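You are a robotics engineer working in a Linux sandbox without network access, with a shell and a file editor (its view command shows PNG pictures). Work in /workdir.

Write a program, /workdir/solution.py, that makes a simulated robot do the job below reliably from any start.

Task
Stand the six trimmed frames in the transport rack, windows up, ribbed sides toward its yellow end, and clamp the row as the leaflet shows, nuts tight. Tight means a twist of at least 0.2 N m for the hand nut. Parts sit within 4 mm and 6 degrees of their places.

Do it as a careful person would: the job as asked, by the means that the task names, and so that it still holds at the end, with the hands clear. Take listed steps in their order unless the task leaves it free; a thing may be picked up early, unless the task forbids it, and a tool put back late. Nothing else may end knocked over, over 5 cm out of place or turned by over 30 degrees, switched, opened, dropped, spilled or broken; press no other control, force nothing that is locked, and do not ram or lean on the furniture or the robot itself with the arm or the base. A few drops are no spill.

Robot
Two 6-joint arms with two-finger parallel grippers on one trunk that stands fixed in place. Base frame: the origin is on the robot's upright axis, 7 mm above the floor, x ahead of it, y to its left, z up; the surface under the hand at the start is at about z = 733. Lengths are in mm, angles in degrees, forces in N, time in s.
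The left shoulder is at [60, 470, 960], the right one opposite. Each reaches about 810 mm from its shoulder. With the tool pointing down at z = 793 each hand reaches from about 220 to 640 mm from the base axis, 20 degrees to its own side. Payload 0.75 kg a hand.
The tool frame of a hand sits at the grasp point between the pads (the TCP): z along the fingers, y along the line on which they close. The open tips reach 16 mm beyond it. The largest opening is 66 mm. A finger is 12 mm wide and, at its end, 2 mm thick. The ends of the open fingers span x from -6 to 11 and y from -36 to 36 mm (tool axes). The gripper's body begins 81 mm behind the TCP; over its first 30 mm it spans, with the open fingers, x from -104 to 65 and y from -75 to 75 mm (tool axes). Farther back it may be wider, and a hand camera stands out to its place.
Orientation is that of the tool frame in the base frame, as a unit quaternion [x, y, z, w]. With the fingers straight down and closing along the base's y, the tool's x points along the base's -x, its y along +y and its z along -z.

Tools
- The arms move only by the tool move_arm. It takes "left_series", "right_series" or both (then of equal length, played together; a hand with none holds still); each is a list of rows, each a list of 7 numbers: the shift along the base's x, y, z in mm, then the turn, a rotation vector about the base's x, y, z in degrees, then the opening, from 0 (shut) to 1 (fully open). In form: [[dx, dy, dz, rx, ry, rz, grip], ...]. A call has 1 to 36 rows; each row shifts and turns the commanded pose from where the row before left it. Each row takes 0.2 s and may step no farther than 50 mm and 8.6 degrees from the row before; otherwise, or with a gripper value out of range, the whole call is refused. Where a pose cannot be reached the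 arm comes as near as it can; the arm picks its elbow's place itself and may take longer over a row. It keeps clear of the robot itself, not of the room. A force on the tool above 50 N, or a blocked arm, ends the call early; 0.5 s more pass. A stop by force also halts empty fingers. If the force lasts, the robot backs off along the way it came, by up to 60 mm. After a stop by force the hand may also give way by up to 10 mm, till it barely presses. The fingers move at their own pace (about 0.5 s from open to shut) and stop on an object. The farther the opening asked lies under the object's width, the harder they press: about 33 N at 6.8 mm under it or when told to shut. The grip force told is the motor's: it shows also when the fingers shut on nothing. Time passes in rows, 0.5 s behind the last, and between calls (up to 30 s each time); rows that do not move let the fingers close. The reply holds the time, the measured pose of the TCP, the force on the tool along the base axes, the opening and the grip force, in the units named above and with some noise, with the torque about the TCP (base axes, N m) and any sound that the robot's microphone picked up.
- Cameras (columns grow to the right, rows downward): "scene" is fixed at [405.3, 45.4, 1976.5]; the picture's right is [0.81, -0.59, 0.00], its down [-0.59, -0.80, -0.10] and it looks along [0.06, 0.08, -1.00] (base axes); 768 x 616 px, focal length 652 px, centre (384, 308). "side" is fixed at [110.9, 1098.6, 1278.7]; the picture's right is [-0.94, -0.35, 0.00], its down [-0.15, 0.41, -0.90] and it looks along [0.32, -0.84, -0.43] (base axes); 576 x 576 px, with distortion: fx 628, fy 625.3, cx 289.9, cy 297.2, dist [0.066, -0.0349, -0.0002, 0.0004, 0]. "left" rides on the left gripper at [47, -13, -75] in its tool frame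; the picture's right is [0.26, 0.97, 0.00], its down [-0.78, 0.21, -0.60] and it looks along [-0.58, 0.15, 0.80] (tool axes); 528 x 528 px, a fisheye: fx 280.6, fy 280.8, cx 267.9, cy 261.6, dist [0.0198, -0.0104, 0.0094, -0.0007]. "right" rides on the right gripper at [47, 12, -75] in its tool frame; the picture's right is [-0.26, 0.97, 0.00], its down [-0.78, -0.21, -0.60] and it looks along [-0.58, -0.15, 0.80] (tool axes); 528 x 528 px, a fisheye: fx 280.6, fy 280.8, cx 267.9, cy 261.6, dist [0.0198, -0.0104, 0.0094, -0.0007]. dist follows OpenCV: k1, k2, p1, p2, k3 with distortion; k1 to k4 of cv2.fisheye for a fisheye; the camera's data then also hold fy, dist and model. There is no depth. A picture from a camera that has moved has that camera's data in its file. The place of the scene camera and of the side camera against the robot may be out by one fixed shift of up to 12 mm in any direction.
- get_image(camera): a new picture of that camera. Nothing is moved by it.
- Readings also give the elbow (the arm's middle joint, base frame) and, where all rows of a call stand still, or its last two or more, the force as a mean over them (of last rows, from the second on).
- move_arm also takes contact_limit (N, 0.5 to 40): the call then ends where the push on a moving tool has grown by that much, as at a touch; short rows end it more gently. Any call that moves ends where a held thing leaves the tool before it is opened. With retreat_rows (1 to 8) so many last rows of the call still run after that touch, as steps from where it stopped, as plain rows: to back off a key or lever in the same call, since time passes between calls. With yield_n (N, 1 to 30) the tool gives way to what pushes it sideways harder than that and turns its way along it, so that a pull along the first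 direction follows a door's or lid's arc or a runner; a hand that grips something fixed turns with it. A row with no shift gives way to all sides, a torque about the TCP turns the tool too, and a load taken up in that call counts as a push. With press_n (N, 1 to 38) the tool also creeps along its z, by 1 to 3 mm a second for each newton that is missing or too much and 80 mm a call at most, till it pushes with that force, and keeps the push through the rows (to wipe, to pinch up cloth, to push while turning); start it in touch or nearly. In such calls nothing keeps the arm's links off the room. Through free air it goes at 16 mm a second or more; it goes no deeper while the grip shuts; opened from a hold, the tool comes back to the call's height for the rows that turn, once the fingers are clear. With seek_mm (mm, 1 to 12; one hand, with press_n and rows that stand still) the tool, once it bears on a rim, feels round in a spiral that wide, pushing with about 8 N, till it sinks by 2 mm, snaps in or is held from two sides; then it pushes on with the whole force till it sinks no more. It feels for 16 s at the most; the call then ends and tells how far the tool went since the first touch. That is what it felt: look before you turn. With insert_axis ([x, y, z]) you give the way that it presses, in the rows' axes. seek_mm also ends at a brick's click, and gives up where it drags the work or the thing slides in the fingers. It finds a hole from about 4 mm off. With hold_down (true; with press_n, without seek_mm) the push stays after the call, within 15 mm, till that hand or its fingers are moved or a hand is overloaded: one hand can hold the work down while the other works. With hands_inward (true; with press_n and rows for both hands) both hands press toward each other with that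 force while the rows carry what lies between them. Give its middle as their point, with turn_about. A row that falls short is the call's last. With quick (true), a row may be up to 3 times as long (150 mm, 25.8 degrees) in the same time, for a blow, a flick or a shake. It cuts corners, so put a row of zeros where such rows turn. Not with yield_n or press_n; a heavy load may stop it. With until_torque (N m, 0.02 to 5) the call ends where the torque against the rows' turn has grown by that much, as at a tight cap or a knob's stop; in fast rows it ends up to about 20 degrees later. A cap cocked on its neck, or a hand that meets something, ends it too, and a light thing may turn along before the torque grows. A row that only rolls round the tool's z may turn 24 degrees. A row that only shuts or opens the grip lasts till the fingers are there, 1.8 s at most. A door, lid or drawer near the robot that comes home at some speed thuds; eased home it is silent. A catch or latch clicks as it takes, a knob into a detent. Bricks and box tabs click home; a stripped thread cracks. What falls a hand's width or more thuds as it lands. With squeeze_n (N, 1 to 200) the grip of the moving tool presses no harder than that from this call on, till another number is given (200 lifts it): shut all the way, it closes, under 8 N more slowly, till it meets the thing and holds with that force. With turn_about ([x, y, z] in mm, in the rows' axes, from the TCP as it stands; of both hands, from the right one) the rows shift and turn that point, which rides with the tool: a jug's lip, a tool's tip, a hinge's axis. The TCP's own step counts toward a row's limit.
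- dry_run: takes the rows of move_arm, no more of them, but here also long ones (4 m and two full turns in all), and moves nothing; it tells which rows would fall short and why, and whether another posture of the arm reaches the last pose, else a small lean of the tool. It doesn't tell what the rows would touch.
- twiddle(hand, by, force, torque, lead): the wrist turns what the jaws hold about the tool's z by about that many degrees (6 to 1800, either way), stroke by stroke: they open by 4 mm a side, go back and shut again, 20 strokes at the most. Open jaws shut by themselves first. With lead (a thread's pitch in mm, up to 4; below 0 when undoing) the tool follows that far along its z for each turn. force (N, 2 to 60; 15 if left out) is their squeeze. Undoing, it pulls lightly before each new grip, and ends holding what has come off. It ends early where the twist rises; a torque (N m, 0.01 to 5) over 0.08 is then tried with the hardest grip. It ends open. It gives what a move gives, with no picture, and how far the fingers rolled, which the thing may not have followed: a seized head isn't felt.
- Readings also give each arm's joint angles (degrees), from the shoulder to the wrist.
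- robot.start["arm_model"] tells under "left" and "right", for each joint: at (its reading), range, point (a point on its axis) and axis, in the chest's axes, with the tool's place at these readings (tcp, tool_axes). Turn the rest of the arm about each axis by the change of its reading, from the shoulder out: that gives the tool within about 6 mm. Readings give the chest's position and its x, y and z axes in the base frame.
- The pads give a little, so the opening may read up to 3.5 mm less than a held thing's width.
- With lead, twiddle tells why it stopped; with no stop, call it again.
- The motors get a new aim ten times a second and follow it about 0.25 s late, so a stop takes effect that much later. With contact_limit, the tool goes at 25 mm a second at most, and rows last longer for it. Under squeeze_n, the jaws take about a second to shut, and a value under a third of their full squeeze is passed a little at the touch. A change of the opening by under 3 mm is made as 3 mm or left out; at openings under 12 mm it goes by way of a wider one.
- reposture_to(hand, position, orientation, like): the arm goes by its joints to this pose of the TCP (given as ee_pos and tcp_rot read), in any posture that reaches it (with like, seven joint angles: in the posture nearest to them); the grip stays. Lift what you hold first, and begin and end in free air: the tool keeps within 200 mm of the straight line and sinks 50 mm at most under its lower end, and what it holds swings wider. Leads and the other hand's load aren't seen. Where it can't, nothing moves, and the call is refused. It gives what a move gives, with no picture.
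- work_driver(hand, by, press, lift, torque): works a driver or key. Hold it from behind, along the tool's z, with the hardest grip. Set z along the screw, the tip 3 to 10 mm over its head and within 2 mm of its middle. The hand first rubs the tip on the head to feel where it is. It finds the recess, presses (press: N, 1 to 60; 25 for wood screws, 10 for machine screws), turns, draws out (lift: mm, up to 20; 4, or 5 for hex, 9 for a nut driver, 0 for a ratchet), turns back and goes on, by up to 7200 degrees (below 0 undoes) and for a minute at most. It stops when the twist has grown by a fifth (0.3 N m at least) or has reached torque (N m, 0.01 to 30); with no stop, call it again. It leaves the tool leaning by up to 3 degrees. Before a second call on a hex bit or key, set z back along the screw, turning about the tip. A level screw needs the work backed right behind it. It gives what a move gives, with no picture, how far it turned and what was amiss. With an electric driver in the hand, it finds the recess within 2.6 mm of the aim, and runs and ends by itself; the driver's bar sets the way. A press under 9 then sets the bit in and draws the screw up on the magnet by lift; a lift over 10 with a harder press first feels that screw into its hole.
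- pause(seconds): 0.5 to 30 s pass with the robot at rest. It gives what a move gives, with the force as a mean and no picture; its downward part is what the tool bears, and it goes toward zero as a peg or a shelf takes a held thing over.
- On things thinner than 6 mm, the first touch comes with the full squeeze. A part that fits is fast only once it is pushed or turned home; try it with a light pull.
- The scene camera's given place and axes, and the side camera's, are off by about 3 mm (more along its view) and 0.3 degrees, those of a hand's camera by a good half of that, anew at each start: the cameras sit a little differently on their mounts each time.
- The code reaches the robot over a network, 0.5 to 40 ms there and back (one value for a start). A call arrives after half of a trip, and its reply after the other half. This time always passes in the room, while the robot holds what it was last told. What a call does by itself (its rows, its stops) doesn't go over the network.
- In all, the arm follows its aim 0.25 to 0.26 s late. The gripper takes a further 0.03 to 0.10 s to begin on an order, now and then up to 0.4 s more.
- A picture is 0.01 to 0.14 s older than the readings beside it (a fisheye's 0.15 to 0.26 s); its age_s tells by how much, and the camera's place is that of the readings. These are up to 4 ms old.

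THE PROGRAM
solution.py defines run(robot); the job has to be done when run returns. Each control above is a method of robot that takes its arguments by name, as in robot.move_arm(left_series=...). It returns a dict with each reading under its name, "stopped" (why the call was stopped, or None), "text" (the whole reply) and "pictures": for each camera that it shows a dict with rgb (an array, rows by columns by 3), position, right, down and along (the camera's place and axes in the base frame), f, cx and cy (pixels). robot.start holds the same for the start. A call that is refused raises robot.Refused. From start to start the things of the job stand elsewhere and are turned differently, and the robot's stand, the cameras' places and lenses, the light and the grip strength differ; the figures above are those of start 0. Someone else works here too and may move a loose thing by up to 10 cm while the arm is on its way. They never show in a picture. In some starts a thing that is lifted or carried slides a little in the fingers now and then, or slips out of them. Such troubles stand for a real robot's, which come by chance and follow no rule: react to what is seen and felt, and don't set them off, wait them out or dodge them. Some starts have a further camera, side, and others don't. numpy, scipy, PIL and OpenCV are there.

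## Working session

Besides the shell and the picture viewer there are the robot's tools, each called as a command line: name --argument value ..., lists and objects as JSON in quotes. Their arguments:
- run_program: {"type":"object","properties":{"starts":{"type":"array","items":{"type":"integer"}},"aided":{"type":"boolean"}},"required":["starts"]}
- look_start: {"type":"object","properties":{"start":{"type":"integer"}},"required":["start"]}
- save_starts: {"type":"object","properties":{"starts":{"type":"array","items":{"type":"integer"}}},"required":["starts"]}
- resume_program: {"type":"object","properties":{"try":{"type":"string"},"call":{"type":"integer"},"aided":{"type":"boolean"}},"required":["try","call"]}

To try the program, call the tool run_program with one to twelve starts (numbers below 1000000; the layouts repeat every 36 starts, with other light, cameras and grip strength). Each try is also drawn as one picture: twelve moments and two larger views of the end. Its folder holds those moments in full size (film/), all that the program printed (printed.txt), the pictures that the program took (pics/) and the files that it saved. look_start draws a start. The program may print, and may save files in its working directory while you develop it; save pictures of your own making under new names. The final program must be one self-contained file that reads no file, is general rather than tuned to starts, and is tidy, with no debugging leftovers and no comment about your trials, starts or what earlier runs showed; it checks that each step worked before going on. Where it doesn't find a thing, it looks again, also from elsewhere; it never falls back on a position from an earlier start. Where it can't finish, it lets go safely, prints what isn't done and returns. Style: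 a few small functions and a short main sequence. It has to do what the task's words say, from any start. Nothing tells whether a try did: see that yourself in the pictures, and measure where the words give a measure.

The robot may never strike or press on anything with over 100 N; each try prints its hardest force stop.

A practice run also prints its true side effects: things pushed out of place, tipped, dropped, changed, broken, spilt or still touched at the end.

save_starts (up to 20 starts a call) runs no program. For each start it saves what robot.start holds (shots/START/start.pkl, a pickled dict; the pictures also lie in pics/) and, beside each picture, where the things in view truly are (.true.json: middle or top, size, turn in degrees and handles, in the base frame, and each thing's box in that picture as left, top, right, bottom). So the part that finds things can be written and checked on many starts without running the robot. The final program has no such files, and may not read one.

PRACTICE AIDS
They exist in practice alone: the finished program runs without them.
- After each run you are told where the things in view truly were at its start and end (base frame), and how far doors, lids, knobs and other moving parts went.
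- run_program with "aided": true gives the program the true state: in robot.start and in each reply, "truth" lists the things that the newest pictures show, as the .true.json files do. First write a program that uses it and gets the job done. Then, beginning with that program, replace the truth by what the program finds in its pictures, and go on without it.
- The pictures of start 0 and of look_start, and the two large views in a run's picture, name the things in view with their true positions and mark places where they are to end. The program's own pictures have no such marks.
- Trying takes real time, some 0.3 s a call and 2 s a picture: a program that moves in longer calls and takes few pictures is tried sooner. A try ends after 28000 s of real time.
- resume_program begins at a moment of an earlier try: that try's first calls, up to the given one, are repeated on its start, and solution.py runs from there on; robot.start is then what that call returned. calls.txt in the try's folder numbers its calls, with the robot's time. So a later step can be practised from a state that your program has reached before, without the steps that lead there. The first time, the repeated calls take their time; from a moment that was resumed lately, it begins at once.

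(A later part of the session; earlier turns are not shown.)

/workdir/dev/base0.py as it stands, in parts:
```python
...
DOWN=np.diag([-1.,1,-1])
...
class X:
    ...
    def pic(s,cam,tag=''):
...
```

View /workdir/dev/m.png

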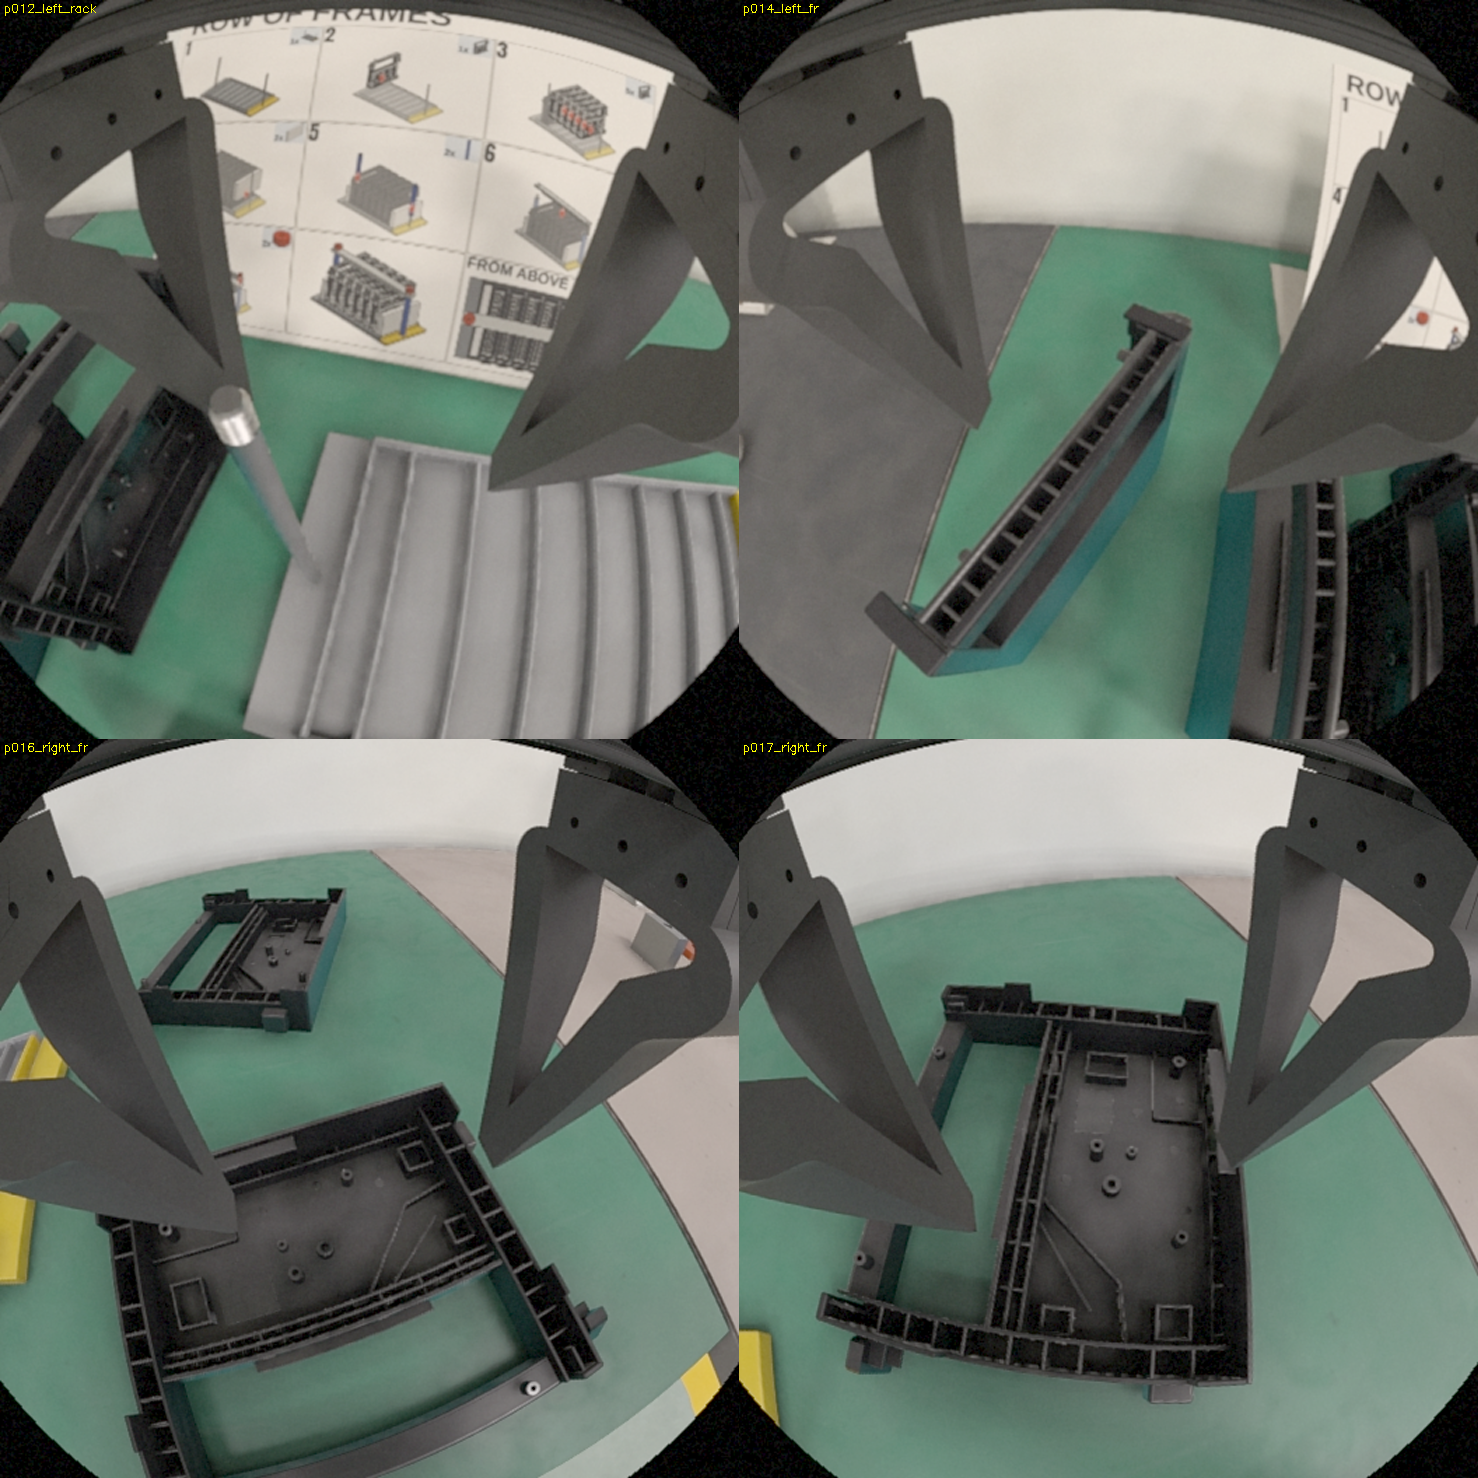

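View /workdir/runs/004_start0/film.png

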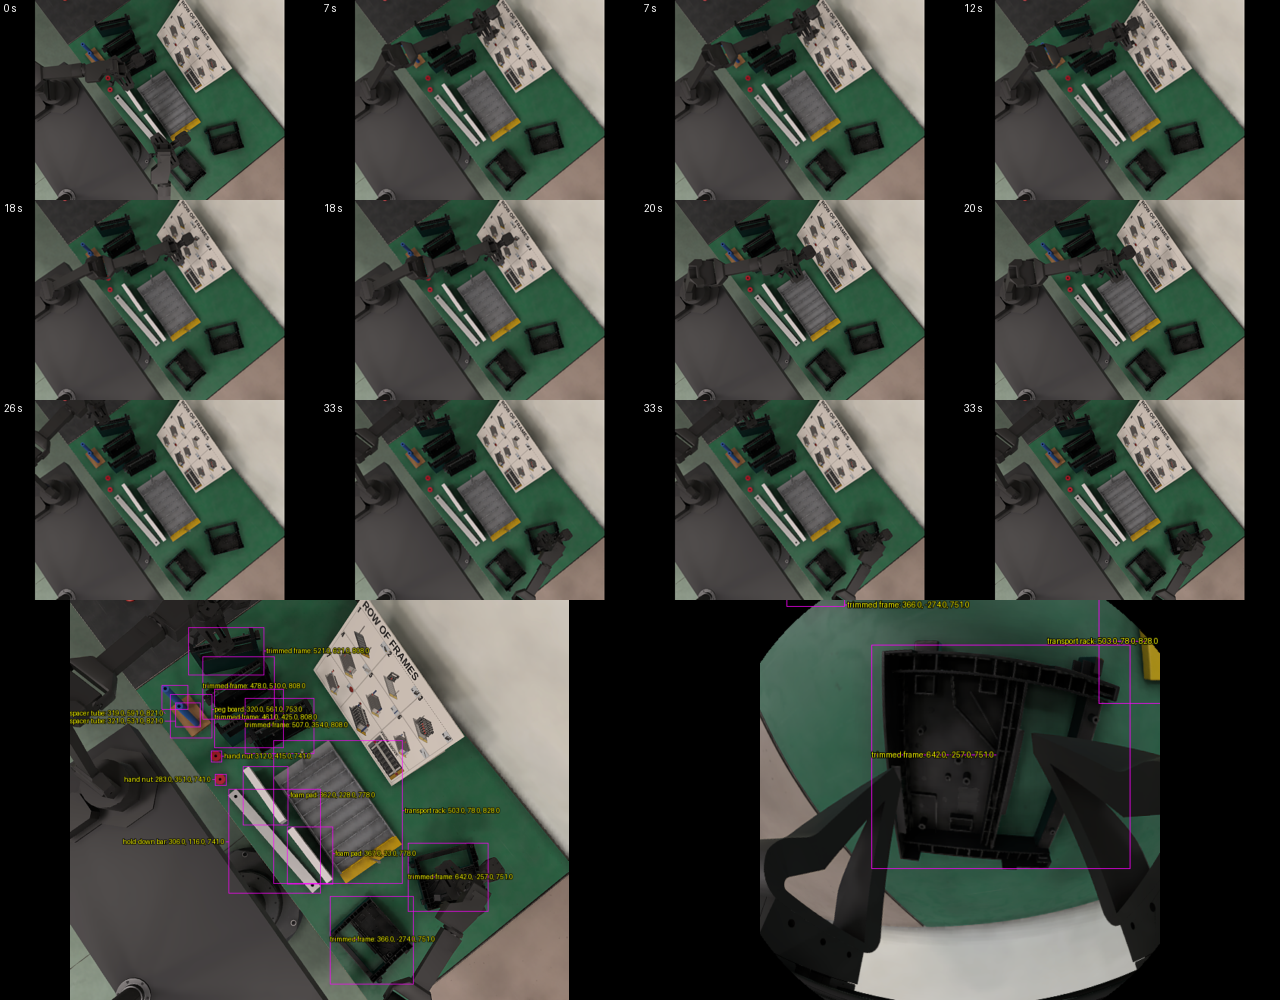

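```bash
cd /workdir; cat > dev/geo.py <<'E'
import numpy as np, cv2, json, pickle
from scipy.spatial.transform import Rotation as Rot
from scipy.optimize import least_squares
def rz(a): return Rot.from_euler('z',a,degrees=True).as_matrix()
def ry(a): return Rot.from_euler('y',a,degrees=True).as_matrix()
def rx(a): return Rot.from_euler('x',a,degrees=True).as_matrix()
def rv(w): return Rot.from_rotvec(w,degrees=True).as_matrix()
def lg(R): return Rot.from_matrix(R).as_rotvec(degrees=True)
def T(R=np.eye(3),p=(0,0,0)):
    M=np.eye(4);M[:3,:3]=R;M[:3,3]=p;return M
def inv(M): return T(M[:3,:3].T,-M[:3,:3].T@M[:3,3])
def ap(M,P): return np.asarray(P,float)@M[:3,:3].T+M[:3,3]
def camT(c):
    R=np.array([c['right'],c['down'],c['along']]).T
    u,_,v=np.linalg.svd(R); return T(u@v,c['position'])
def proj(c,Pc):
    x,y,z=np.moveaxis(Pc,-1,0); k=c.get('dist',np.zeros(5))
    if c.get('model')=='fisheye':
        r=np.hypot(x,y)+1e-9; t=np.arctan2(r,z); t2=t*t
        s=t*(1+t2*(k[0]+t2*(k[1]+t2*(k[2]+t2*k[3]))))/r
    else:
        r2=(x*x+y*y)/z**2; s=(1+r2*(k[0]+r2*k[1]))/z
    return np.stack([c['cx']+c['f']*x*s,c['cy']+c.get('fy',c['f'])*y*s],-1)
def ray(c,uv):
    uv=np.asarray(uv,float); x=(uv[...,0]-c['cx'])/c['f']; y=(uv[...,1]-c['cy'])/c.get('fy',c['f']); k=c.get('dist',np.zeros(5))
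    r=np.hypot(x,y)+1e-12; t=r.copy()
    if c.get('model')=='fisheye':
        for _ in range(10): t2=t*t; t=r/(1+t2*(k[0]+t2*(k[1]+t2*(k[2]+t2*k[3]))))
    else:
        for _ in range(10): t=r/(1+t*t*(k[0]+t*t*k[1]))
        t=np.arctan(t)
    return np.stack([x/r*np.sin(t),y/r*np.sin(t),np.cos(t)],-1)
def thingT(t): return T(rz(t.get('yaw',0))@rx(t.get('tilt',0)),t['centre'])
CORN=np.array([[a,b,c] for a in(-.5,.5) for b in(-.5,.5) for c in(-.5,.5)])
def toolT(r,h): return T(Rot.from_quat(r[h+'_tcp_rot']).as_matrix(),r[h+'_ee_pos'])
E
cat > dev/boxfit.py <<'E'
from geo import *
np.set_printoptions(suppress=True,precision=1,linewidth=200)
names=['transport rack','trimmed frame','foam pad','hand nut','hold-down bar','spacer tube','peg board']
out={}
for s in range(36):
    S=pickle.load(open(f'../shots/{s}/start.pkl','rb'))
    line=f'{s:2d}'
    for cam in('left','right','scene'):
        c=S['pictures'][cam]; H,W=c['rgb'].shape[:2]
        th=[t for t in json.load(open(f'../shots/{s}/pics/000_{cam}.true.json'))['things'] if t['name'] in names]
        C=camT(c); Tt=toolT(S,cam) if cam!='scene' else C
        def pose(x): return T(rv(x[3:])@Tt[:3,:3],Tt[:3,3]+x[:3])@inv(Tt)@C
        def res(x):
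            Ci=inv(pose(x)); r=[]
            for t in th:
                uv=proj(c,ap(Ci@thingT(t),CORN*t['size'])); b=np.r_[uv.min(0),uv.max(0)]; B=np.array(t['box'])
                ok=(B>1)&(B<np.array([W,H,W,H])-2); r+=list((b-B)[ok])
            return np.r_[r,x*1e-3]
        f=least_squares(res,np.zeros(6),loss='soft_l1')
        out[s,cam]=pose(f.x)
        line+=f' {cam[0]} {f.x} {np.median(abs(f.fun)):.1f}'
        if s<2 and cam!='scene': print((inv(Tt)@C)[:3].round(3).tolist(),c['f'],c['cx'],c['cy'],c['rgb'].shape)
    if s<18: print(line)
pickle.dump(out,open('boxposes.pkl','wb'))
E
cd dev; python3 boxfit.py; cd ..; python3 -c "
import pickle,sys
sys.path.append('dev')
from geo import *
for s in range(0,36,3):
    S=pickle.load(open(f'shots/{s}/start.pkl','rb'))
    c=S['pictures']['left']; M=inv(toolT(S,'left'))@camT(c); print(s,M[:3,3].round(1),M[:3,2].round(3),c['f'],c['cx'],c['cy'],c['dist'],c['rgb'].shape,S['chest position'],S['arm_model']['left']['point'][1])
"
```

```text
[[0.258, -0.775, -0.576, 46.3], [0.966, 0.208, 0.154, -13.95], [0.0, -0.597, 0.803, -74.917]] 280.6 267.9 261.6 (528, 528, 3)
0 [ 46.3 -13.9 -74.9] [-0.576  0.154  0.803] 280.6 267.9 261.6 [ 0.0198 -0.0104  0.0094 -0.0007] (528, 528, 3) [-0.2, 0.0, 960.0] [60.0, 470.0, 0.0]
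3 [ 46.  -13.7 -75. ] [-0.575  0.152  0.804] 280.6 267.9 261.6 [ 0.0198 -0.0104  0.0094 -0.0007] (528, 528, 3) [-0.2, -0.1, 960.0] [60.0, 470.0, 0.0]
6 [ 46.2 -13.9 -74.7] [-0.576  0.153  0.803] 280.6 267.9 261.6 [ 0.0198 -0.0104  0.0094 -0.0007] (528, 528, 3) [0.0, -0.0, 960.0] [60.0, 470.0, 0.0]
9 [ 46.2 -13.9 -74.9] [-0.577  0.153  0.802] 280.6 267.9 261.6 [ 0.0198 -0.0104  0.0094 -0.0007] (528, 528, 3) [0.0, 0.1, 959.9] [60.0, 470.0, 0.0]
12 [ 46.4 -14.  -74.9] [-0.574  0.155  0.804] 280.6 267.9 261.6 [ 0.0198 -0.0104  0.0094 -0.0007] (528, 528, 3) [0.1, 0.0, 959.8] [60.0, 470.0, 0.0]
15 [ 46.1 -14.1 -75.1] [-0.576  0.153  0.803] 280.6 267.9 261.6 [ 0.0198 -0.0104  0.0094 -0.0007] (528, 528, 3) [-0.1, 0.1, 959.9] [60.0, 470.0, 0.0]
18 [ 45.9 -13.9 -74.8] [-0.576  0.156  0.802] 280.6 267.9 261.6 [ 0.0198 -0.0104  0.0094 -0.0007] (528, 528, 3) [0.1, 0.1, 960.1] [60.0, 470.0, 0.0]
21 [ 46.6 -13.8 -74.9] [-0.578  0.154  0.802] 280.6 267.9 261.6 [ 0.0198 -0.0104  0.0094 -0.0007] (528, 528, 3) [-0.0, 0.1, 960.1] [60.0, 470.0, 0.0]
24 [ 46.2 -13.7 -74.9] [-0.576  0.151  0.804] 280.6 267.9 261.6 [ 0.0198 -0.0104  0.0094 -0.0007] (528, 528, 3) [-0.1, 0.1, 959.9] [60.0, 470.0, 0.0]
27 [ 46.1 -14.2 -74.7] [-0.577  0.153  0.803] 280.6 267.9 261.6 [ 0.0198 -0.0104  0.0094 -0.0007] (528, 528, 3) [0.0, 0.2, 960.0] [60.0, 470.0, 0.0]
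30 [ 46.1 -13.7 -74.9] [-0.576  0.153  0.803] 280.6 267.9 261.6 [ 0.0198 -0.0104  0.0094 -0.0007] (528, 528, 3) [0.0, -0.1, 960.1] [60.0, 470.0, 0.0]
33 [ 46.  -13.7 -74.8] [-0.577  0.155  0.802] 280.6 267.9 261.6 [ 0.0198 -0.0104  0.0094 -0.0007] (528, 528, 3) [-0.1, -0.2, 959.9] [60.0, 470.0, 0.0]Traceback (most recent call last):
  File "/workdir/dev/boxfit.py", line 19, in <module>
    f=least_squares(res,np.zeros(6),loss='soft_l1')
    return func(*args, **kwargs)
    vector_fun = VectorFunction(
        fun_wrapped,
    ...<6 lines>...
        workers=workers
    )
    self._update_fun()
    ~~~~~~~~~~~~~~~~^^
    self.f = self.fun_wrapped(xp_copy(self.x))
             ~~~~~~~~~~~~~~~~^^^^^^^^^^^^^^^^^
    return np.atleast_1d(self.fun(x))
                         ~~~~~~~~^^^
    return self.f(x, *self.args, **self.kwargs)
           ~~~~~~^^^^^^^^^^^^^^^^^^^^^^^^^^^^^^
  File "/workdir/dev/boxfit.py", line 16, in res
    uv=proj(c,ap(Ci@thingT(t),CORN*t['size'])); b=np.r_[uv.min(0),uv.max(0)]; B=np.array(t['box'])
                                                                                         ~^^^^^^^
KeyError: 'box'
```

```bash
cd /workdir/dev; sed -i "s/if t\['name'\] in names\]/if t['name'] in names and 'box' in t]/" boxfit.py; python3 boxfit.py
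```

```text
[[0.258, -0.775, -0.576, 46.3], [0.966, 0.208, 0.154, -13.95], [0.0, -0.597, 0.803, -74.917]] 280.6 267.9 261.6 (528, 528, 3)
[[-0.255, -0.777, -0.576, 46.823], [0.967, -0.205, -0.152, 12.894], [-0.0, -0.595, 0.804, -74.88]] 280.6 267.9 261.6 (528, 528, 3)
 0 l [-7.2 -3.3  4.7  0.1 -4.5 -3.8] 2.7 r [ 19.9 -56.9  28.7   6.3   2.1  -2.8] 2.9 s [-16.   33.9  10.6  -2.2  -0.9   0. ] 1.8
[[0.256, -0.776, -0.577, 46.148], [0.967, 0.205, 0.153, -13.852], [-0.001, -0.597, 0.802, -74.685]] 280.6 267.9 261.6 (528, 528, 3)
[[-0.256, -0.775, -0.577, 46.675], [0.967, -0.206, -0.152, 12.79], [-0.001, -0.597, 0.802, -75.087]] 280.6 267.9 261.6 (528, 528, 3)
 1 l [-36.8   2.3   9.6   4.9 -11.7  -3.5] 6.9 r [-54.2  -8.4 -11.3  -2.  -13.9  -2.1] 5.9 s [54.2 30.8 11.7 -1.2  2.9  0. ] 1.9
 2 l [-6.4 12.5 15.2 -2.9 -1.7  2.2] 2.4 r [-37.4 -37.8  29.4  12.1  -3.7  -1.7] 8.5 s [-23.5 -12.3  11.2  -0.1  -1.2  -0.1] 1.2
 3 l [-10.9   7.6   8.3  -5.8  -2.3  -2.1] 3.5 r [-61.8 -39.6  -5.7   2.8 -18.4  -0.9] 3.8 s [ 6.9 33.6 12.4 -1.6  0.4 -0.1] 0.9
 4 l [-66.    3.9  93.1   3.8   0.5   3.4] 3.3 r [-44.   -1.4 -10.6  -1.   -7.8  -0.2] 5.2 s [24.6  5.  14.9 -0.2  1.2 -0.1] 0.9
 5 l [-11.8  -3.3   6.6  -2.3  -2.5  -2.4] 2.7 r [-19.4   5.   -0.4   2.3  -3.3  -1.4] 2.7 s [ 42.1 -14.6  13.3   1.1   1.8  -0.1] 1.5
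 6 l [-6.  35.3 35.5 -3.2  5.6 -2.2] 4.2 r [-23.6  -4.2  15.5   4.6  -1.2  -5.9] 7.2 s [24.8 34.2 10.8 -1.3  0.8  0.3] 0.9
 7 l [-37.1  42.8  79.    2.6   1.    1.8] 1.9 r [-19.1  25.7   7.8  -2.1  -4.8  -4.1] 6.1 s [30.4 14.1 15.2 -0.5  1.9  0.3] 1.1
 8 l [ 42.7  29.  126.5   5.1  14.    2.1] 1.9 r [-28.3  -3.7   3.5   0.7  -4.9  -0.7] 4.4 s [-3.4 40.5 18.5 -2.   0.2 -0.6] 0.9
 9 l [-22.8   3.    4.2  -1.8  -2.6   1.3] 2.8 r [-34.  -13.4  -9.    4.5  -5.7  -1.6] 7.1 s [-9.3 -3.5  2.4 -0.2 -0.4  0.3] 0.8
10 l [-24.6  11.5   4.6  -1.6  -5.2  -5.4] 4.8 r [-31.4 -16.6   7.6   5.1  -4.5   1.2] 6.6 s [19.8 23.7 18.  -1.1  1.  -0.1] 1.3
11 l [-9.5 -4.5  1.5  0.6 -5.9  1.6] 3.2 r [-61.2 -27.2  -8.7   4.4 -10.4  -0.7] 5.9 s [ 8.9 48.1 14.4 -1.7  0.3 -0.2] 1.8
12 l [-10.6 -30.2 357.6  18.7  12.    5.4] 3.7 r [-17.9  -7.3   6.    2.1  -2.8   1.6] 5.3 s [35.8  2.5 14.  -0.2  1.8 -0.1] 1.1
13 l [-25.4  -1.8   6.6  -3.   -5.8  -3.9] 3.4 r [-40.7 -20.8   6.1   2.  -13.6   2.1] 8.1 s [38.9 -1.2  8.7 -0.4  1.8  0. ] 1.3
14 l [-10.1   3.2   9.3  -2.   -2.   -2.7] 2.8 r [-7.8 -5.9 -2.4  1.7 -3.4 -3.2] 3.4 s [ 5.8  0.1 10.9  0.2  0.2 -0.3] 1.9
15 l [-11.6  -1.3   7.1  -2.8  -3.    0.8] 1.8 r [-17.3  -7.4   1.6   1.2  -5.3   0.3] 4.3 s [43.8 74.9 35.2 -3.1  2.1 -0.5] 1.9
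16 l [-33.2  40.5 120.1   3.2   1.5   3.3] 1.8 r [-20.9   3.6  -9.4   0.8  -5.8   0.5] 2.5 s [51.4 -5.6 17.4  0.1  2.3  0.2] 1.2
17 l [-16.1  10.3  14.3  -4.2  -3.7  -0.2] 2.9 r [-83.9 -11.2 -16.2   4.5 -16.   -0.6] 5.3 s [65.5  1.3 24.   0.3  2.3 -0. ] 1.5
```

```bash
cd /workdir; cat > dev/kin.py <<'E'
SIGN={'left':-1.,'right':1.}
UA,UB,FA,TL=59.55,300.,300.,199.7
def shoulder(h): return np.array([60,-470*SIGN[h],960.])
def fk(h,q):
    s=SIGN[h]; A=rz(s*q[0]); B=A@ry(q[1]+q[2]); R=B@rz(s*q[3])@ry(q[4])@rz(s*q[5])
    return T(R,shoulder(h)+A@ry(q[1])@[UA,0,UB]+B[:,2]*FA+R[:,2]*TL)
def ik(h,M,like=None):
    s=SIGN[h]; w=M[:3,3]-TL*M[:3,2]-shoulder(h); d=np.linalg.norm(w); U=np.hypot(UA,UB)
    c=(d*d-U*U-FA*FA)/(2*U*FA)
    if c>0.995: return None
    e=np.arccos(c); a=np.arctan2(np.hypot(*w[:2]),w[2])-np.arctan2(FA*np.sin(e),U+FA*np.cos(e)); o=np.arctan2(UA,UB)
    q1,q2,q3=np.degrees([np.arctan2(w[1],w[0]),a-o,e+o])
    W=(rz(q1)@ry(q2+q3)).T@M[:3,:3]
    q4,q5,q6=np.degrees([np.arctan2(W[1,2],W[0,2]),np.arccos(np.clip(W[2,2],-1,1)),np.arctan2(W[2,1],-W[2,0])])
    q=np.array([s*q1,q2,q3,s*q4,q5,s*q6])
    if q2>69 or q5>124 or abs(q4)>172 or abs(q6)>172: return None
    return q
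def joints(r,h): return np.delete(r[h+'_joint angles'],2)
E
cat dev/geo.py dev/kin.py > dev/gk.py; cd dev; python3 -c "
from gk import *
L=pickle.load(open('../runs/004_start0/log.pkl','rb'))
for d in L[::2]:
  for h in('left','right'):
    M=toolT(d,h);F=fk(h,joints(d,h)); print(h,(F-M)[:3,3].round(1),lg(F[:3,:3]@M[:3,:3].T).round(1),end=' ')
    q=ik(h,M); print(None if q is None else (q-joints(d,h)).round(1))
"
cd ..; cat dev/gk.py dev/base0.py > solution.py; cat >> solution.py <<'E'
def goq(x,h,q,extra=1):
    q0=ik(h,T(x.R[h],x.p[h])); n=int(max(1,np.ceil(np.abs(q-q0).sum()/8)))
    Ms=[fk(h,q0+(q-q0)*i/n) for i in range(n+1)]
    while max(np.linalg.norm((b-a)[:3,3]) for a,b in zip(Ms,Ms[1:]))>45:
        n+=1; Ms=[fk(h,q0+(q-q0)*i/n) for i in range(n+1)]
    rows=[[float(v) for v in(*(b-a)[:3,3],*lg(b[:3,:3]@a[:3,:3].T),1)] for a,b in zip(Ms,Ms[1:])]+[[0,0,0,0,0,0,1]]*extra
    for i in range(0,len(rows),36): x.last=r=x.r.move_arm(**{h+'_series':rows[i:i+36]})
    x.p[h]=Ms[-1][:3,3]; x.R[h]=Ms[-1][:3,:3]
    r['qcmd']=q; r['q0']=q0
    print(h,q.round(1),(joints(r,h)-q).round(1),r['stopped'])
def run(robot):
    x=X(robot); rng=np.random.default_rng(1)
    rack=[t for t in robot.start['truth'] if t['name']=='transport rack'][0]; c=np.array(rack['centre'])-[0,0,90]
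    print(robot.dry_run(left_series=[[0,0,0,0,0,0,1],[700,0,0,0,0,0,1]]))
    park={h:ik(h,T(DOWN,[300,-SIGN[h]*700,1050])) for h in SIGN}
    for h in SIGN: goq(x,h,park[h])
    x.pic('scene'); x.pic('side')
    for h in SIGN:
        k=0
        while k<30:
            p=np.array([rng.uniform(300,650),c[1]-SIGN[h]*rng.uniform(-50,330),rng.uniform(985,1080)])
            a=np.degrees(np.arctan2(*(p-shoulder(h))[1::-1]))
            R=rz(a+rng.uniform(-70,70))@ry(-rng.uniform(0,65))@rz(rng.uniform(-150,150))@DOWN
            q=ik(h,T(R,p))
            if q is None or q[4]<20: continue
            cam=p+R@[47,13*SIGN[h],-75]; v=R.T@(c-cam); v/=np.linalg.norm(v)
            if v@[-0.2,-0.05*SIGN[h],0.98]<0.95: continue
            q0=ik(h,T(x.R[h],x.p[h]))
            if min(fk(h,q0+(q-q0)*i/10)[2,3] for i in range(11))<975: continue
            if max(fk(h,q0+(q-q0)*i/10)[0,3] for i in range(11))>680: continue
            goq(x,h,q); x.pic(h,'rack'); k+=1
        goq(x,h,ik(h,T(DOWN,[330,-SIGN[h]*300,1050])))
        goq(x,h,park[h])
E
```

```text
left [ 0.2 -0.   0. ] [ 0.   0.1 -0. ] [ 0.  -0.1  0.2 -0.1 -0.2  0.1]
right [-0.1 -0.  -0.2] [0.  0.2 0.1] [ 0.  -0.1  0.  -0.  -0.1  0.1]
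left [ 0.1  0.2 -0.2] [ 0.1  0.1 -0.1] None
right [-0.1  0.1 -0.2] [0.  0.2 0.1] [-0.  -0.1  0.  -0.  -0.1  0.1]
left [-0.2  0.7  0.3] [ 0.  0. -0.] [ 0.1  0.1 -0.1 -0.   0.   0.1]
right [-0.1 -0.  -0.2] [0.  0.2 0.1] [ 0.  -0.1  0.  -0.  -0.1  0.1]
left [-0.4  0.2 -0.5] [0.  0.2 0.1] [ 0.  -0.1  0.1  0.  -0.2 -0.1]
right [-0.1 -0.  -0.2] [0.  0.2 0.1] [ 0.  -0.1  0.  -0.  -0.1  0.1]
left [ 0.3  0.3 -0.1] [ 0.1  0.1 -0.1] None
right [-0.1  0.1 -0.2] [0.  0.2 0.1] [-0.  -0.1  0.  -0.  -0.1  0.1]
left [-0.2 -0.3  0.1] [ 0.1  0.1 -0.1] [-0.  -0.2  0.3  0.  -0.3  0.1]
right [-0.1 -0.  -0.2] [0.  0.2 0.1] [ 0.  -0.1  0.  -0.  -0.1  0.1]
left [-0.  -0.6 -0.2] [-0.  -0.  -0.1] [-0.1 -0.   0.  -0.   0.1  0. ]
right [-0.1 -0.  -0.2] [0.  0.2 0.1] [ 0.  -0.1  0.  -0.  -0.1  0.1]
left [-0.4  0.2 -0.3] [ 0.   0.1 -0.1] [ 0.   0.  -0.1  0.1 -0.   0.1]
right [-0.  -0.  -0.2] [0.  0.2 0.1] [ 0.  -0.1  0.1 -0.  -0.1  0.1]
left [-0.3  0.3  0. ] [ 0.   0.1 -0.1] [ 0.  -0.   0.   0.1 -0.1  0.1]
right [0.1 0.4 0.2] [-0.  0. -0.] [-0.  -0.   0.1  0.  -0.1 -0.1]
```

run_program --starts '[0,4,9]' --aided true

```text
start 0: the program ran to its end; ended at 423 s after 145 calls; force stops 0; side effects: none; picture: runs/005_start0/film.png
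truly, at the start (base frame, mm): transport rack middle [503.0, 78.0, 828.0], turned -92.0 degrees; trimmed frame middle [507.0, 354.0, 808.0], turned -6.0 degrees; trimmed frame middle [461.0, 425.0, 808.0], turned 177.0 degrees; trimmed frame middle [478.0, 510.0, 808.0], turned -3.0 degrees; trimmed frame middle [521.0, 621.0, 808.0], turned 157.0 degrees; trimmed frame middle [366.0, -274.0, 751.0], turned 96.0 degrees; trimmed frame middle [642.0, -257.0, 751.0], turned -22.0 degrees; foam pad middle [362.0, 228.0, 778.0], turned -1.0 degrees; spacer tube middle [319.0, 591.0, 821.0], turned -88.0 degrees; foam pad middle [367.0, 23.0, 778.0], turned 1.0 degrees; spacer tube middle [321.0, 531.0, 821.0], turned -88.0 degrees; hold-down bar middle [306.0, 116.0, 741.0], turned -85.0 degrees; hand nut middle [283.0, 351.0, 741.0], turned -136.0 degrees; hand nut middle [312.0, 415.0, 741.0], turned 14.0 degrees; peg board middle [320.0, 561.0, 753.0], turned -88.0 degrees; leaflet middle [782.0, 247.0, 866.0], turned -93.0 degrees
truly, at the end (base frame, mm): transport rack middle [503.0, 78.0, 828.0], turned -92.0 degrees; trimmed frame middle [507.0, 354.0, 808.0], turned -6.0 degrees; trimmed frame middle [461.0, 425.0, 808.0], turned 177.0 degrees; trimmed frame middle [478.0, 510.0, 808.0], turned -3.0 degrees; trimmed frame middle [521.0, 621.0, 808.0], turned 157.0 degrees; trimmed frame middle [366.0, -274.0, 751.0], turned 96.0 degrees; trimmed frame middle [642.0, -257.0, 751.0], turned -22.0 degrees; foam pad middle [362.0, 228.0, 778.0], turned -1.0 degrees; spacer tube middle [319.0, 591.0, 821.0], turned -88.0 degrees; foam pad middle [367.0, 23.0, 778.0], turned 1.0 degrees; spacer tube middle [321.0, 531.0, 821.0], turned -88.0 degrees; hold-down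 bar middle [306.0, 116.0, 741.0], turned -85.0 degrees; hand nut middle [283.0, 351.0, 741.0], turned -136.0 degrees; hand nut middle [312.0, 415.0, 741.0], turned 14.0 degrees; peg board middle [320.0, 561.0, 753.0], turned -88.0 degrees; spacer block middle [499.0, -713.0, 759.0], turned -89.0 degrees
35.7 -2.6 92.  70.4] [-0.  -0.9  1.  -0.2 -0.6 -0.3] None
right [  17.1   32.3   44.6   21.4   84.7 -129. ] [ 0.   5.4 -7.1 -0.4  5.7  1.7] None
right [  28.7   51.5   23.6   22.    83.9 -162.1] [-1.4  3.1 -9.4 -1.3  8.3  7.9] None
right [ 47.   13.1  91.2  -3.9  32.  -82.3] [-2.5  0.  -1.4  3.6  6.   0.9] None
right [ 30.6  23.7  70.6  25.7  61.1 168. ] [-1.4 -1.7 -0.5 -2.2  3.3  6.4] None
right [  36.1   12.    84.2    7.6   42.9 -109.5] [-2.4  1.2 -3.1  0.6  6.6  4.3] None
right [ 69.5  32.9  55.4 -13.6  66.5  90.2] [-0.8 -5.4  6.9  0.1 -2.2  5.1] None
right [38.3 17.  89.4 51.  46.6 70.4] [-1.8 -1.3  2.  -0.6  1.   5.8] None
right [47.3 32.7 48.7  3.8 94.7 -4.2] [-2.5 -2.3  1.4  1.8  2.   4. ] None
right [ 47.    9.   95.3  20.5  42.1 -89.5] [-2.6 -0.3 -0.9  0.7  6.   4.2] None
right [  48.4   36.8   43.4   -6.9   67.1 -123.1] [-1.4 -1.1 -1.2  0.2  4.9  4.7] None
right [  55.1    1.3  109.2   -2.7   34.6 -131.2] [-1.8 -0.9 -1.   0.1  5.7  4.4] None
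right [ 67.8  51.6  17.4 -18.3  80.  103.6] [ -0.9 -10.8  18.8  -0.7  -8.3   7.2] None
right [ 13.4  12.7  98.1  52.2  55.3 132.8] [-2.2  0.2 -1.5 -3.6  3.3  8. ] None
right [ 48.2  38.   34.9  -2.9  96.9 -83.9] [-2.1  0.2 -3.3  0.9  5.7  4.2] None
right [41.5  6.1 87.5 13.3 58.5  5.8] [-3.2 -0.2 -0.2  3.   3.4  2.1] None
right [  57.1    5.    93.9   -9.3   48.4 -103.7] [-1.7 -0.2 -1.4  1.4  5.5  3.4] None
right [ 28.2   7.  103.4  49.5  57.1  24.4] [-2.9 -2.4  0.4  0.3  2.8  4.8] None
right [ 66.4  31.8  55.6 -25.5  72.5 -77.3] [-1.5 -2.8  1.6  1.8  3.1  3.4] None
right [ 47.   17.   69.2   0.6  66.5 -48.8] [-2.4  0.8 -1.8  2.7  5.   2.2] None
right [ 54.7  19.1  88.  -15.2  32.   74.5] [-2.  -2.3  3.   3.3 -0.6  1.5] None
right [ 23.8 -12.8 118.5  57.4  48.1  -8. ] [-4.3 -0.3 -1.2  0.4  4.9  5. ] None
right [ 50.5  29.5  60.3  13.3  69.7 -57.4] [-2.2 -1.8  0.2  1.7  4.3  4.3] None
right [ 57.6  28.4  56.7 -11.9  82.7  97.3] [-1.3 -2.1  4.6 -0.  -1.3  4.4] None
right [ 16.9   5.3  97.3  50.5  55.5 -19. ] [-3.2  1.  -1.6  0.8  4.8  5.2] None
right [50.5 26.9 66.5  7.8 54.9 21. ] [-2.4 -3.6  3.6  3.3  0.9  2.1] None
right [ 67.7   9.1  93.  -33.4  64.4   7.7] [-2.2 -1.9  1.   3.4  0.9  1.5] None
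right [29.7 19.4 73.2 22.9 74.  -3.4] [-2.5 -1.5 -0.3  1.4  3.3  4.1] None
right [ 60.4  22.5  71.9 -18.5  70.  -39.2] [-2.1 -2.7  0.5  2.7  3.2  2.5] None
right [ 32.2  -7.6 100.5   0.   87.   32.2] [-3.9 -0.6 -1.4  1.4  2.4  1.6] None
right [-43.8  -5.1  97.8   0.   87.2 -43.8] [-2.8  3.2 -6.7  1.6  5.3  3.2] None

start 4: the program ran to its end; ended at 400 s after 137 calls; force stops 0; side effects: none; picture: runs/005_start4/film.png
truly, at the start (base frame, mm): transport rack middle [532.0, -22.0, 831.0], turned -103.0 degrees; trimmed frame middle [584.0, 194.0, 811.0], turned -11.0 degrees; trimmed frame middle [644.0, 259.0, 811.0], turned 165.0 degrees; trimmed frame middle [616.0, 337.0, 811.0], turned -13.0 degrees; trimmed frame middle [639.0, 391.0, 811.0], turned 167.0 degrees; trimmed frame middle [313.0, -322.0, 754.0], turned -96.0 degrees; trimmed frame middle [530.0, -388.0, 754.0], turned -64.0 degrees; foam pad middle [426.0, 110.0, 781.0], turned -14.0 degrees; spacer tube middle [450.0, 360.0, 824.0], turned -107.0 degrees; foam pad middle [373.0, -117.0, 781.0], turned -12.0 degrees; spacer tube middle [432.0, 303.0, 824.0], turned -107.0 degrees; hold-down bar middle [335.0, -16.0, 744.0], turned -101.0 degrees; hand nut middle [376.0, 222.0, 744.0], turned 170.0 degrees; hand nut middle [647.0, 472.0, 744.0], turned -150.0 degrees; red knob middle [607.0, 814.0, 746.0], turned -102.0 degrees
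truly, at the end (base frame, mm): transport rack middle [532.0, -22.0, 831.0], turned -103.0 degrees; trimmed frame middle [584.0, 194.0, 811.0], turned -11.0 degrees; trimmed frame middle [644.0, 259.0, 811.0], turned 165.0 degrees; trimmed frame middle [616.0, 337.0, 811.0], turned -13.0 degrees; trimmed frame middle [639.0, 391.0, 811.0], turned 167.0 degrees; trimmed frame middle [313.0, -322.0, 754.0], turned -96.0 degrees; trimmed frame middle [530.0, -388.0, 754.0], turned -64.0 degrees; foam pad middle [426.0, 110.0, 781.0], turned -14.0 degrees; spacer tube middle [450.0, 360.0, 824.0], turned -107.0 degrees; foam pad middle [373.0, -117.0, 781.0], turned -12.0 degrees; spacer tube middle [432.0, 303.0, 824.0], turned -107.0 degrees; hold-down bar middle [335.0, -16.0, 744.0], turned -101.0 degrees; hand nut middle [376.0, 222.0, 744.0], turned 170.0 degrees; hand nut middle [647.0, 472.0, 744.0], turned -150.0 degrees; spacer block middle [336.0, -864.0, 762.0], turned -102.0 degrees; spacer block middle [429.0, -883.0, 762.0], turned -102.0 degrees
8] [ 0.2  1.7 -3.4 -0.8  3.9  1.2] None
right [  20.    32.1   58.9   23.7   69.6 -169. ] [-0.   0.8 -2.3 -1.6  2.9  1.5] None
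right [ 39.    0.9 107.4  -4.6  28.  -81.5] [-0.7  1.6 -1.9  2.3  3.5 -2.8] None
right [ 20.7  12.6  87.3  27.7  56.6 164. ] [ 0.5  0.1 -1.2 -2.6  1.9  2. ] None
right [ -5.   -1.9 116.2  64.7  72.  131.8] [ 0.5  0.8 -1.5 -2.2 -0.1  2.8] None
right [ 65.7  13.5  86.  -15.5  55.9  94.3] [ 0.1 -0.8  0.8 -0.4  0.3  0.6] None
right [ 28.3   4.4 107.   55.5  45.3  62.9] [ 0.4  0.7 -0.1 -1.7 -0.3  1.8] None
right [ 68.   31.8  56.  -23.4  81.8  43.4] [-0.2 -0.7  0.7  0.8 -0.1 -0.4] None
right [33.6 25.1 56.3 15.1 93.2 39.7] [-0.2  1.9 -0.1  0.3  0.2  0.2] None
right [  29.8   33.5   37.5    3.2   98.7 -146.2] [ 0.3  3.3 -6.4 -0.5  5.   0.6] None
right [ 37.7  -4.5 112.   22.9  39.4 -93.1] [-0.5  1.6 -1.8 -0.1  3.1 -0.3] None
right [ 45.   33.9  55.3   4.   76.7 132.5] [ 0.3 -0.  -0.3 -1.2  1.   0.4] None
right [ 51.4  23.   63.2 -13.3  73.8 -32.7] [-0.6  2.8 -2.1  1.7  1.9 -1.3] None
right [  18.7   36.    53.    19.4   85.7 -147.5] [ 0.4  1.6 -3.3 -1.1  3.5  1.3] None
right [ 66.4  26.6  64.2 -24.1  68.9 -43.7] [-0.6  2.7 -2.3  2.2  2.4 -2.3] None
right [  41.6   19.2   72.3   -7.9   55.9 -121.1] [ 0.3  3.  -2.9  0.   3.7  0. ] None
right [ 30.  -22.4 125.6  36.3  45.9 -81.2] [-0.6  1.2 -1.8  0.   3.1 -0.3] None
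right [  46.6  -12.6  124.7   -3.    33.1 -130.7] [ 0.  -0.3 -1.4 -0.1  3.8  0.2] None
right [ 64.1  21.7  70.2 -21.9  58.9 112.9] [ 0.3 -0.   0.1 -1.   0.4  0.3] None
right [  0.6   6.1 107.3  53.6  55.  129.2] [ 0.6  1.2 -1.3 -3.   0.7  2.8] None
right [38.8 34.2 44.  -1.3 98.2 -0.9] [-0.5  0.1 -0.7  1.2  1.1 -0.3] None
right [ 40.3  18.3  67.6  -2.9  84.  -83.1] [-0.3  3.5 -3.5  0.9  3.7 -0.3] None
right [ 50.8  40.   38.3 -17.5  87.6   7.6] [-0.5  0.  -0.3  1.5  0.8 -1.5] None
right [ 31.   -6.3 102.4  14.2  56.4   4.1] [-0.2  1.1 -0.7  0.8  0.9 -0.6] None
right [  49.8   -9.2  110.5  -10.2   46.3 -102.2] [-0.1  2.  -2.5  0.7  3.6 -0.3] None
right [ 14.6  -3.7 116.6  50.8  57.7  19.8] [ 0.1 -1.2  0.1 -0.4 -0.2  0.5] None
right [ 61.9  13.9  83.8 -27.8  64.  -70.9] [-0.2  0.3 -1.3  1.5  2.5 -1.3] None
right [  10.8   36.7   39.6   33.5   89.9 -123.6] [ 0.2  2.7 -5.4 -0.2  4.3  2.2] None
right [ 38.7   3.   88.2   0.7  61.4 -49. ] [-0.9  2.3 -1.8  1.9  2.4 -1.6] None
right [ 32.2  -7.6 100.5   0.   87.   32.2] [-0.2  0.6 -0.6  0.6  0.2 -0.9] None
right [-43.8  -5.1  97.8   0.   87.2 -43.8] [-0.7 -0.  -0.8  1.2  1.9 -0.8] None

start 9: the program ran to its end; ended at 412 s after 142 calls; force stops 0; side effects: none; picture: runs/005_start9/film.png
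truly, at the start (base frame, mm): transport rack middle [487.0, 42.0, 840.0], turned -81.0 degrees; trimmed frame middle [422.0, 261.0, 820.0], turned 12.0 degrees; trimmed frame middle [493.0, 387.0, 820.0], turned -169.0 degrees; trimmed frame middle [406.0, 431.0, 820.0], turned 11.0 degrees; trimmed frame middle [468.0, 539.0, 820.0], turned -148.0 degrees; trimmed frame middle [401.0, -287.0, 763.0], turned -76.0 degrees; trimmed frame middle [683.0, -267.0, 763.0], turned 179.0 degrees; foam pad middle [304.0, 118.0, 790.0], turned 14.0 degrees; spacer tube middle [230.0, 462.0, 833.0], turned -92.0 degrees; foam pad middle [362.0, -74.0, 790.0], turned 6.0 degrees; spacer tube middle [228.0, 402.0, 833.0], turned -92.0 degrees; hold-down bar middle [271.0, 16.0, 753.0], turned -80.0 degrees; hand nut middle [222.0, 283.0, 753.0], turned 9.0 degrees; hand nut middle [330.0, 343.0, 753.0], turned -173.0 degrees; peg board middle [229.0, 432.0, 765.0], turned -92.0 degrees
truly, at the end (base frame, mm): transport rack middle [487.0, 42.0, 840.0], turned -81.0 degrees; trimmed frame middle [422.0, 261.0, 820.0], turned 12.0 degrees; trimmed frame middle [493.0, 387.0, 820.0], turned -169.0 degrees; trimmed frame middle [406.0, 431.0, 820.0], turned 11.0 degrees; trimmed frame middle [468.0, 539.0, 820.0], turned -148.0 degrees; trimmed frame middle [401.0, -287.0, 763.0], turned -76.0 degrees; trimmed frame middle [683.0, -267.0, 763.0], turned 179.0 degrees; foam pad middle [304.0, 118.0, 790.0], turned 14.0 degrees; spacer tube middle [230.0, 462.0, 833.0], turned -92.0 degrees; foam pad middle [362.0, -74.0, 790.0], turned 6.0 degrees; spacer tube middle [228.0, 402.0, 833.0], turned -92.0 degrees; hold-down bar middle [271.0, 16.0, 753.0], turned -80.0 degrees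; hand nut middle [222.0, 283.0, 753.0], turned 9.0 degrees; hand nut middle [330.0, 343.0, 753.0], turned -173.0 degrees; red knob middle [212.0, 880.0, 755.0], turned -79.0 degrees; white cog middle [318.0, 907.0, 755.0], turned 101.0 degrees
.2 70.8] [-0.1 -0.6  0.7 -0.  -0.4 -0.3] None
right [  13.5   28.1   51.8   21.6   82.1 -130.3] [ 0.1  2.1 -4.2 -0.6  4.2  1.4] None
right [  25.8   41.5   42.3   22.7   75.9 -165.7] [ 0.1  1.6 -3.7 -1.6  4.2  1.6] None
right [ 44.3   8.4  97.7  -4.2  30.1 -82. ] [-0.4  2.1 -2.2  2.1  4.  -2.2] None
right [ 27.3  19.2  77.5  26.5  59.1 166.4] [ 0.4  0.2 -1.6 -2.3  2.2  1.7] None
right [  5.3   2.5 110.8  64.9  70.7 133.5] [ 0.4  1.  -1.6 -2.5  0.3  2.7] None
right [ 68.3  25.   68.4 -14.3  61.6  91.9] [-0.1 -0.9  1.1 -0.5  0.   0.3] None
right [35.  12.2 96.4 52.9 45.8 67.3] [ 0.5  0.9  0.1 -1.8 -0.5  2. ] None
right [ 57.2  12.6  83.6   1.   61.  -72.9] [-0.6  0.7 -1.7  1.1  3.  -0.8] None
right [ 39.3  39.6  31.3  15.4 103.2  42.9] [-0.1 -0.4  0.1  0.4 -0.  -0.1] None
right [44.5 25.6 60.6  3.8 89.9 -4.6] [-0.8  2.  -0.9  1.5  1.3 -0.5] None
right [ 44.    3.9 101.9  21.5  40.7 -90.9] [-0.6  2.  -2.  -0.2  3.8  0.4] None
right [ 55.2  36.8  40.1 -12.7  82.8 -35.3] [-0.7  1.3 -3.2  1.8  3.  -1.9] None
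right [  24.8   46.7   33.6   19.4   93.8 -144.2] [ 0.4  3.1 -6.8 -1.   5.1  1.9] None
right [ 68.7  43.   35.7 -22.5  79.7 -49.5] [-0.6  4.2 -4.5  1.7  3.8 -2.2] None
right [  58.2   18.3   75.5   -9.3   73.9 -105.2] [ 0.   2.8 -2.7  0.3  3.6 -0.4] None
right [  46.1   29.2   56.4   -7.3   61.7 -122.3] [ 0.2  1.5 -3.9 -0.1  5.1 -0.1] None
right [ 39.  -13.5 117.8  35.6  43.7 -79.5] [-0.6  1.5 -1.8 -0.   3.1 -0.2] None
right [  52.3   -3.8  115.3   -2.8   33.6 -131. ] [ 0.2 -0.5 -1.2 -0.8  3.7  0.9] None
right [ 66.6  35.7  47.1 -19.8  67.2 108.5] [ 0.1 -0.8  1.2 -0.8 -0.3  0.1] None
right [  8.9  10.  102.   52.8  55.1 131.3] [ 0.4  1.2 -1.4 -3.2  0.9  2.9] None
right [ 45.6  29.   50.6  -2.9  90.3 -83.5] [-0.6  2.  -4.4  0.9  4.2 -0.6] None
right [38.   1.3 93.6 13.7 57.4  5.1] [-0.4  1.2 -0.5  1.1  0.9 -1.2] None
right [  54.8   -0.3  100.5   -9.6   47.2 -103.1] [-0.2  2.  -2.6  0.8  4.2 -0.7] None
right [ 23.7   2.9 108.7  50.1  57.   22.5] [-0.1 -1.4  0.1 -0.4  0.2  0.6] None
right [ 64.9  24.5  67.6 -26.4  68.4 -74.6] [-0.3  0.5 -2.   1.5  3.1 -1.4] None
right [ 44.3  11.5  77.1   0.7  64.1 -48.9] [-0.4  2.4 -2.3  1.4  3.1 -1.5] None
right [ 33.1  -3.3 110.7  36.1  55.  -83. ] [-0.6  1.6 -1.6 -0.3  3.2  0.5] None
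right [ 52.5  14.1  95.5 -16.6  29.6  76.2] [-0.3 -1.2  1.2  0.7 -0.  -1.1] None
right [ 32.2  -7.6 100.5   0.   87.   32.2] [-0.6  0.5 -0.7  0.7  1.  -0.6] None
right [-43.8  -5.1  97.8   0.   87.2 -43.8] [-0.6  0.6 -1.9  1.   2.5 -0.5] None
```

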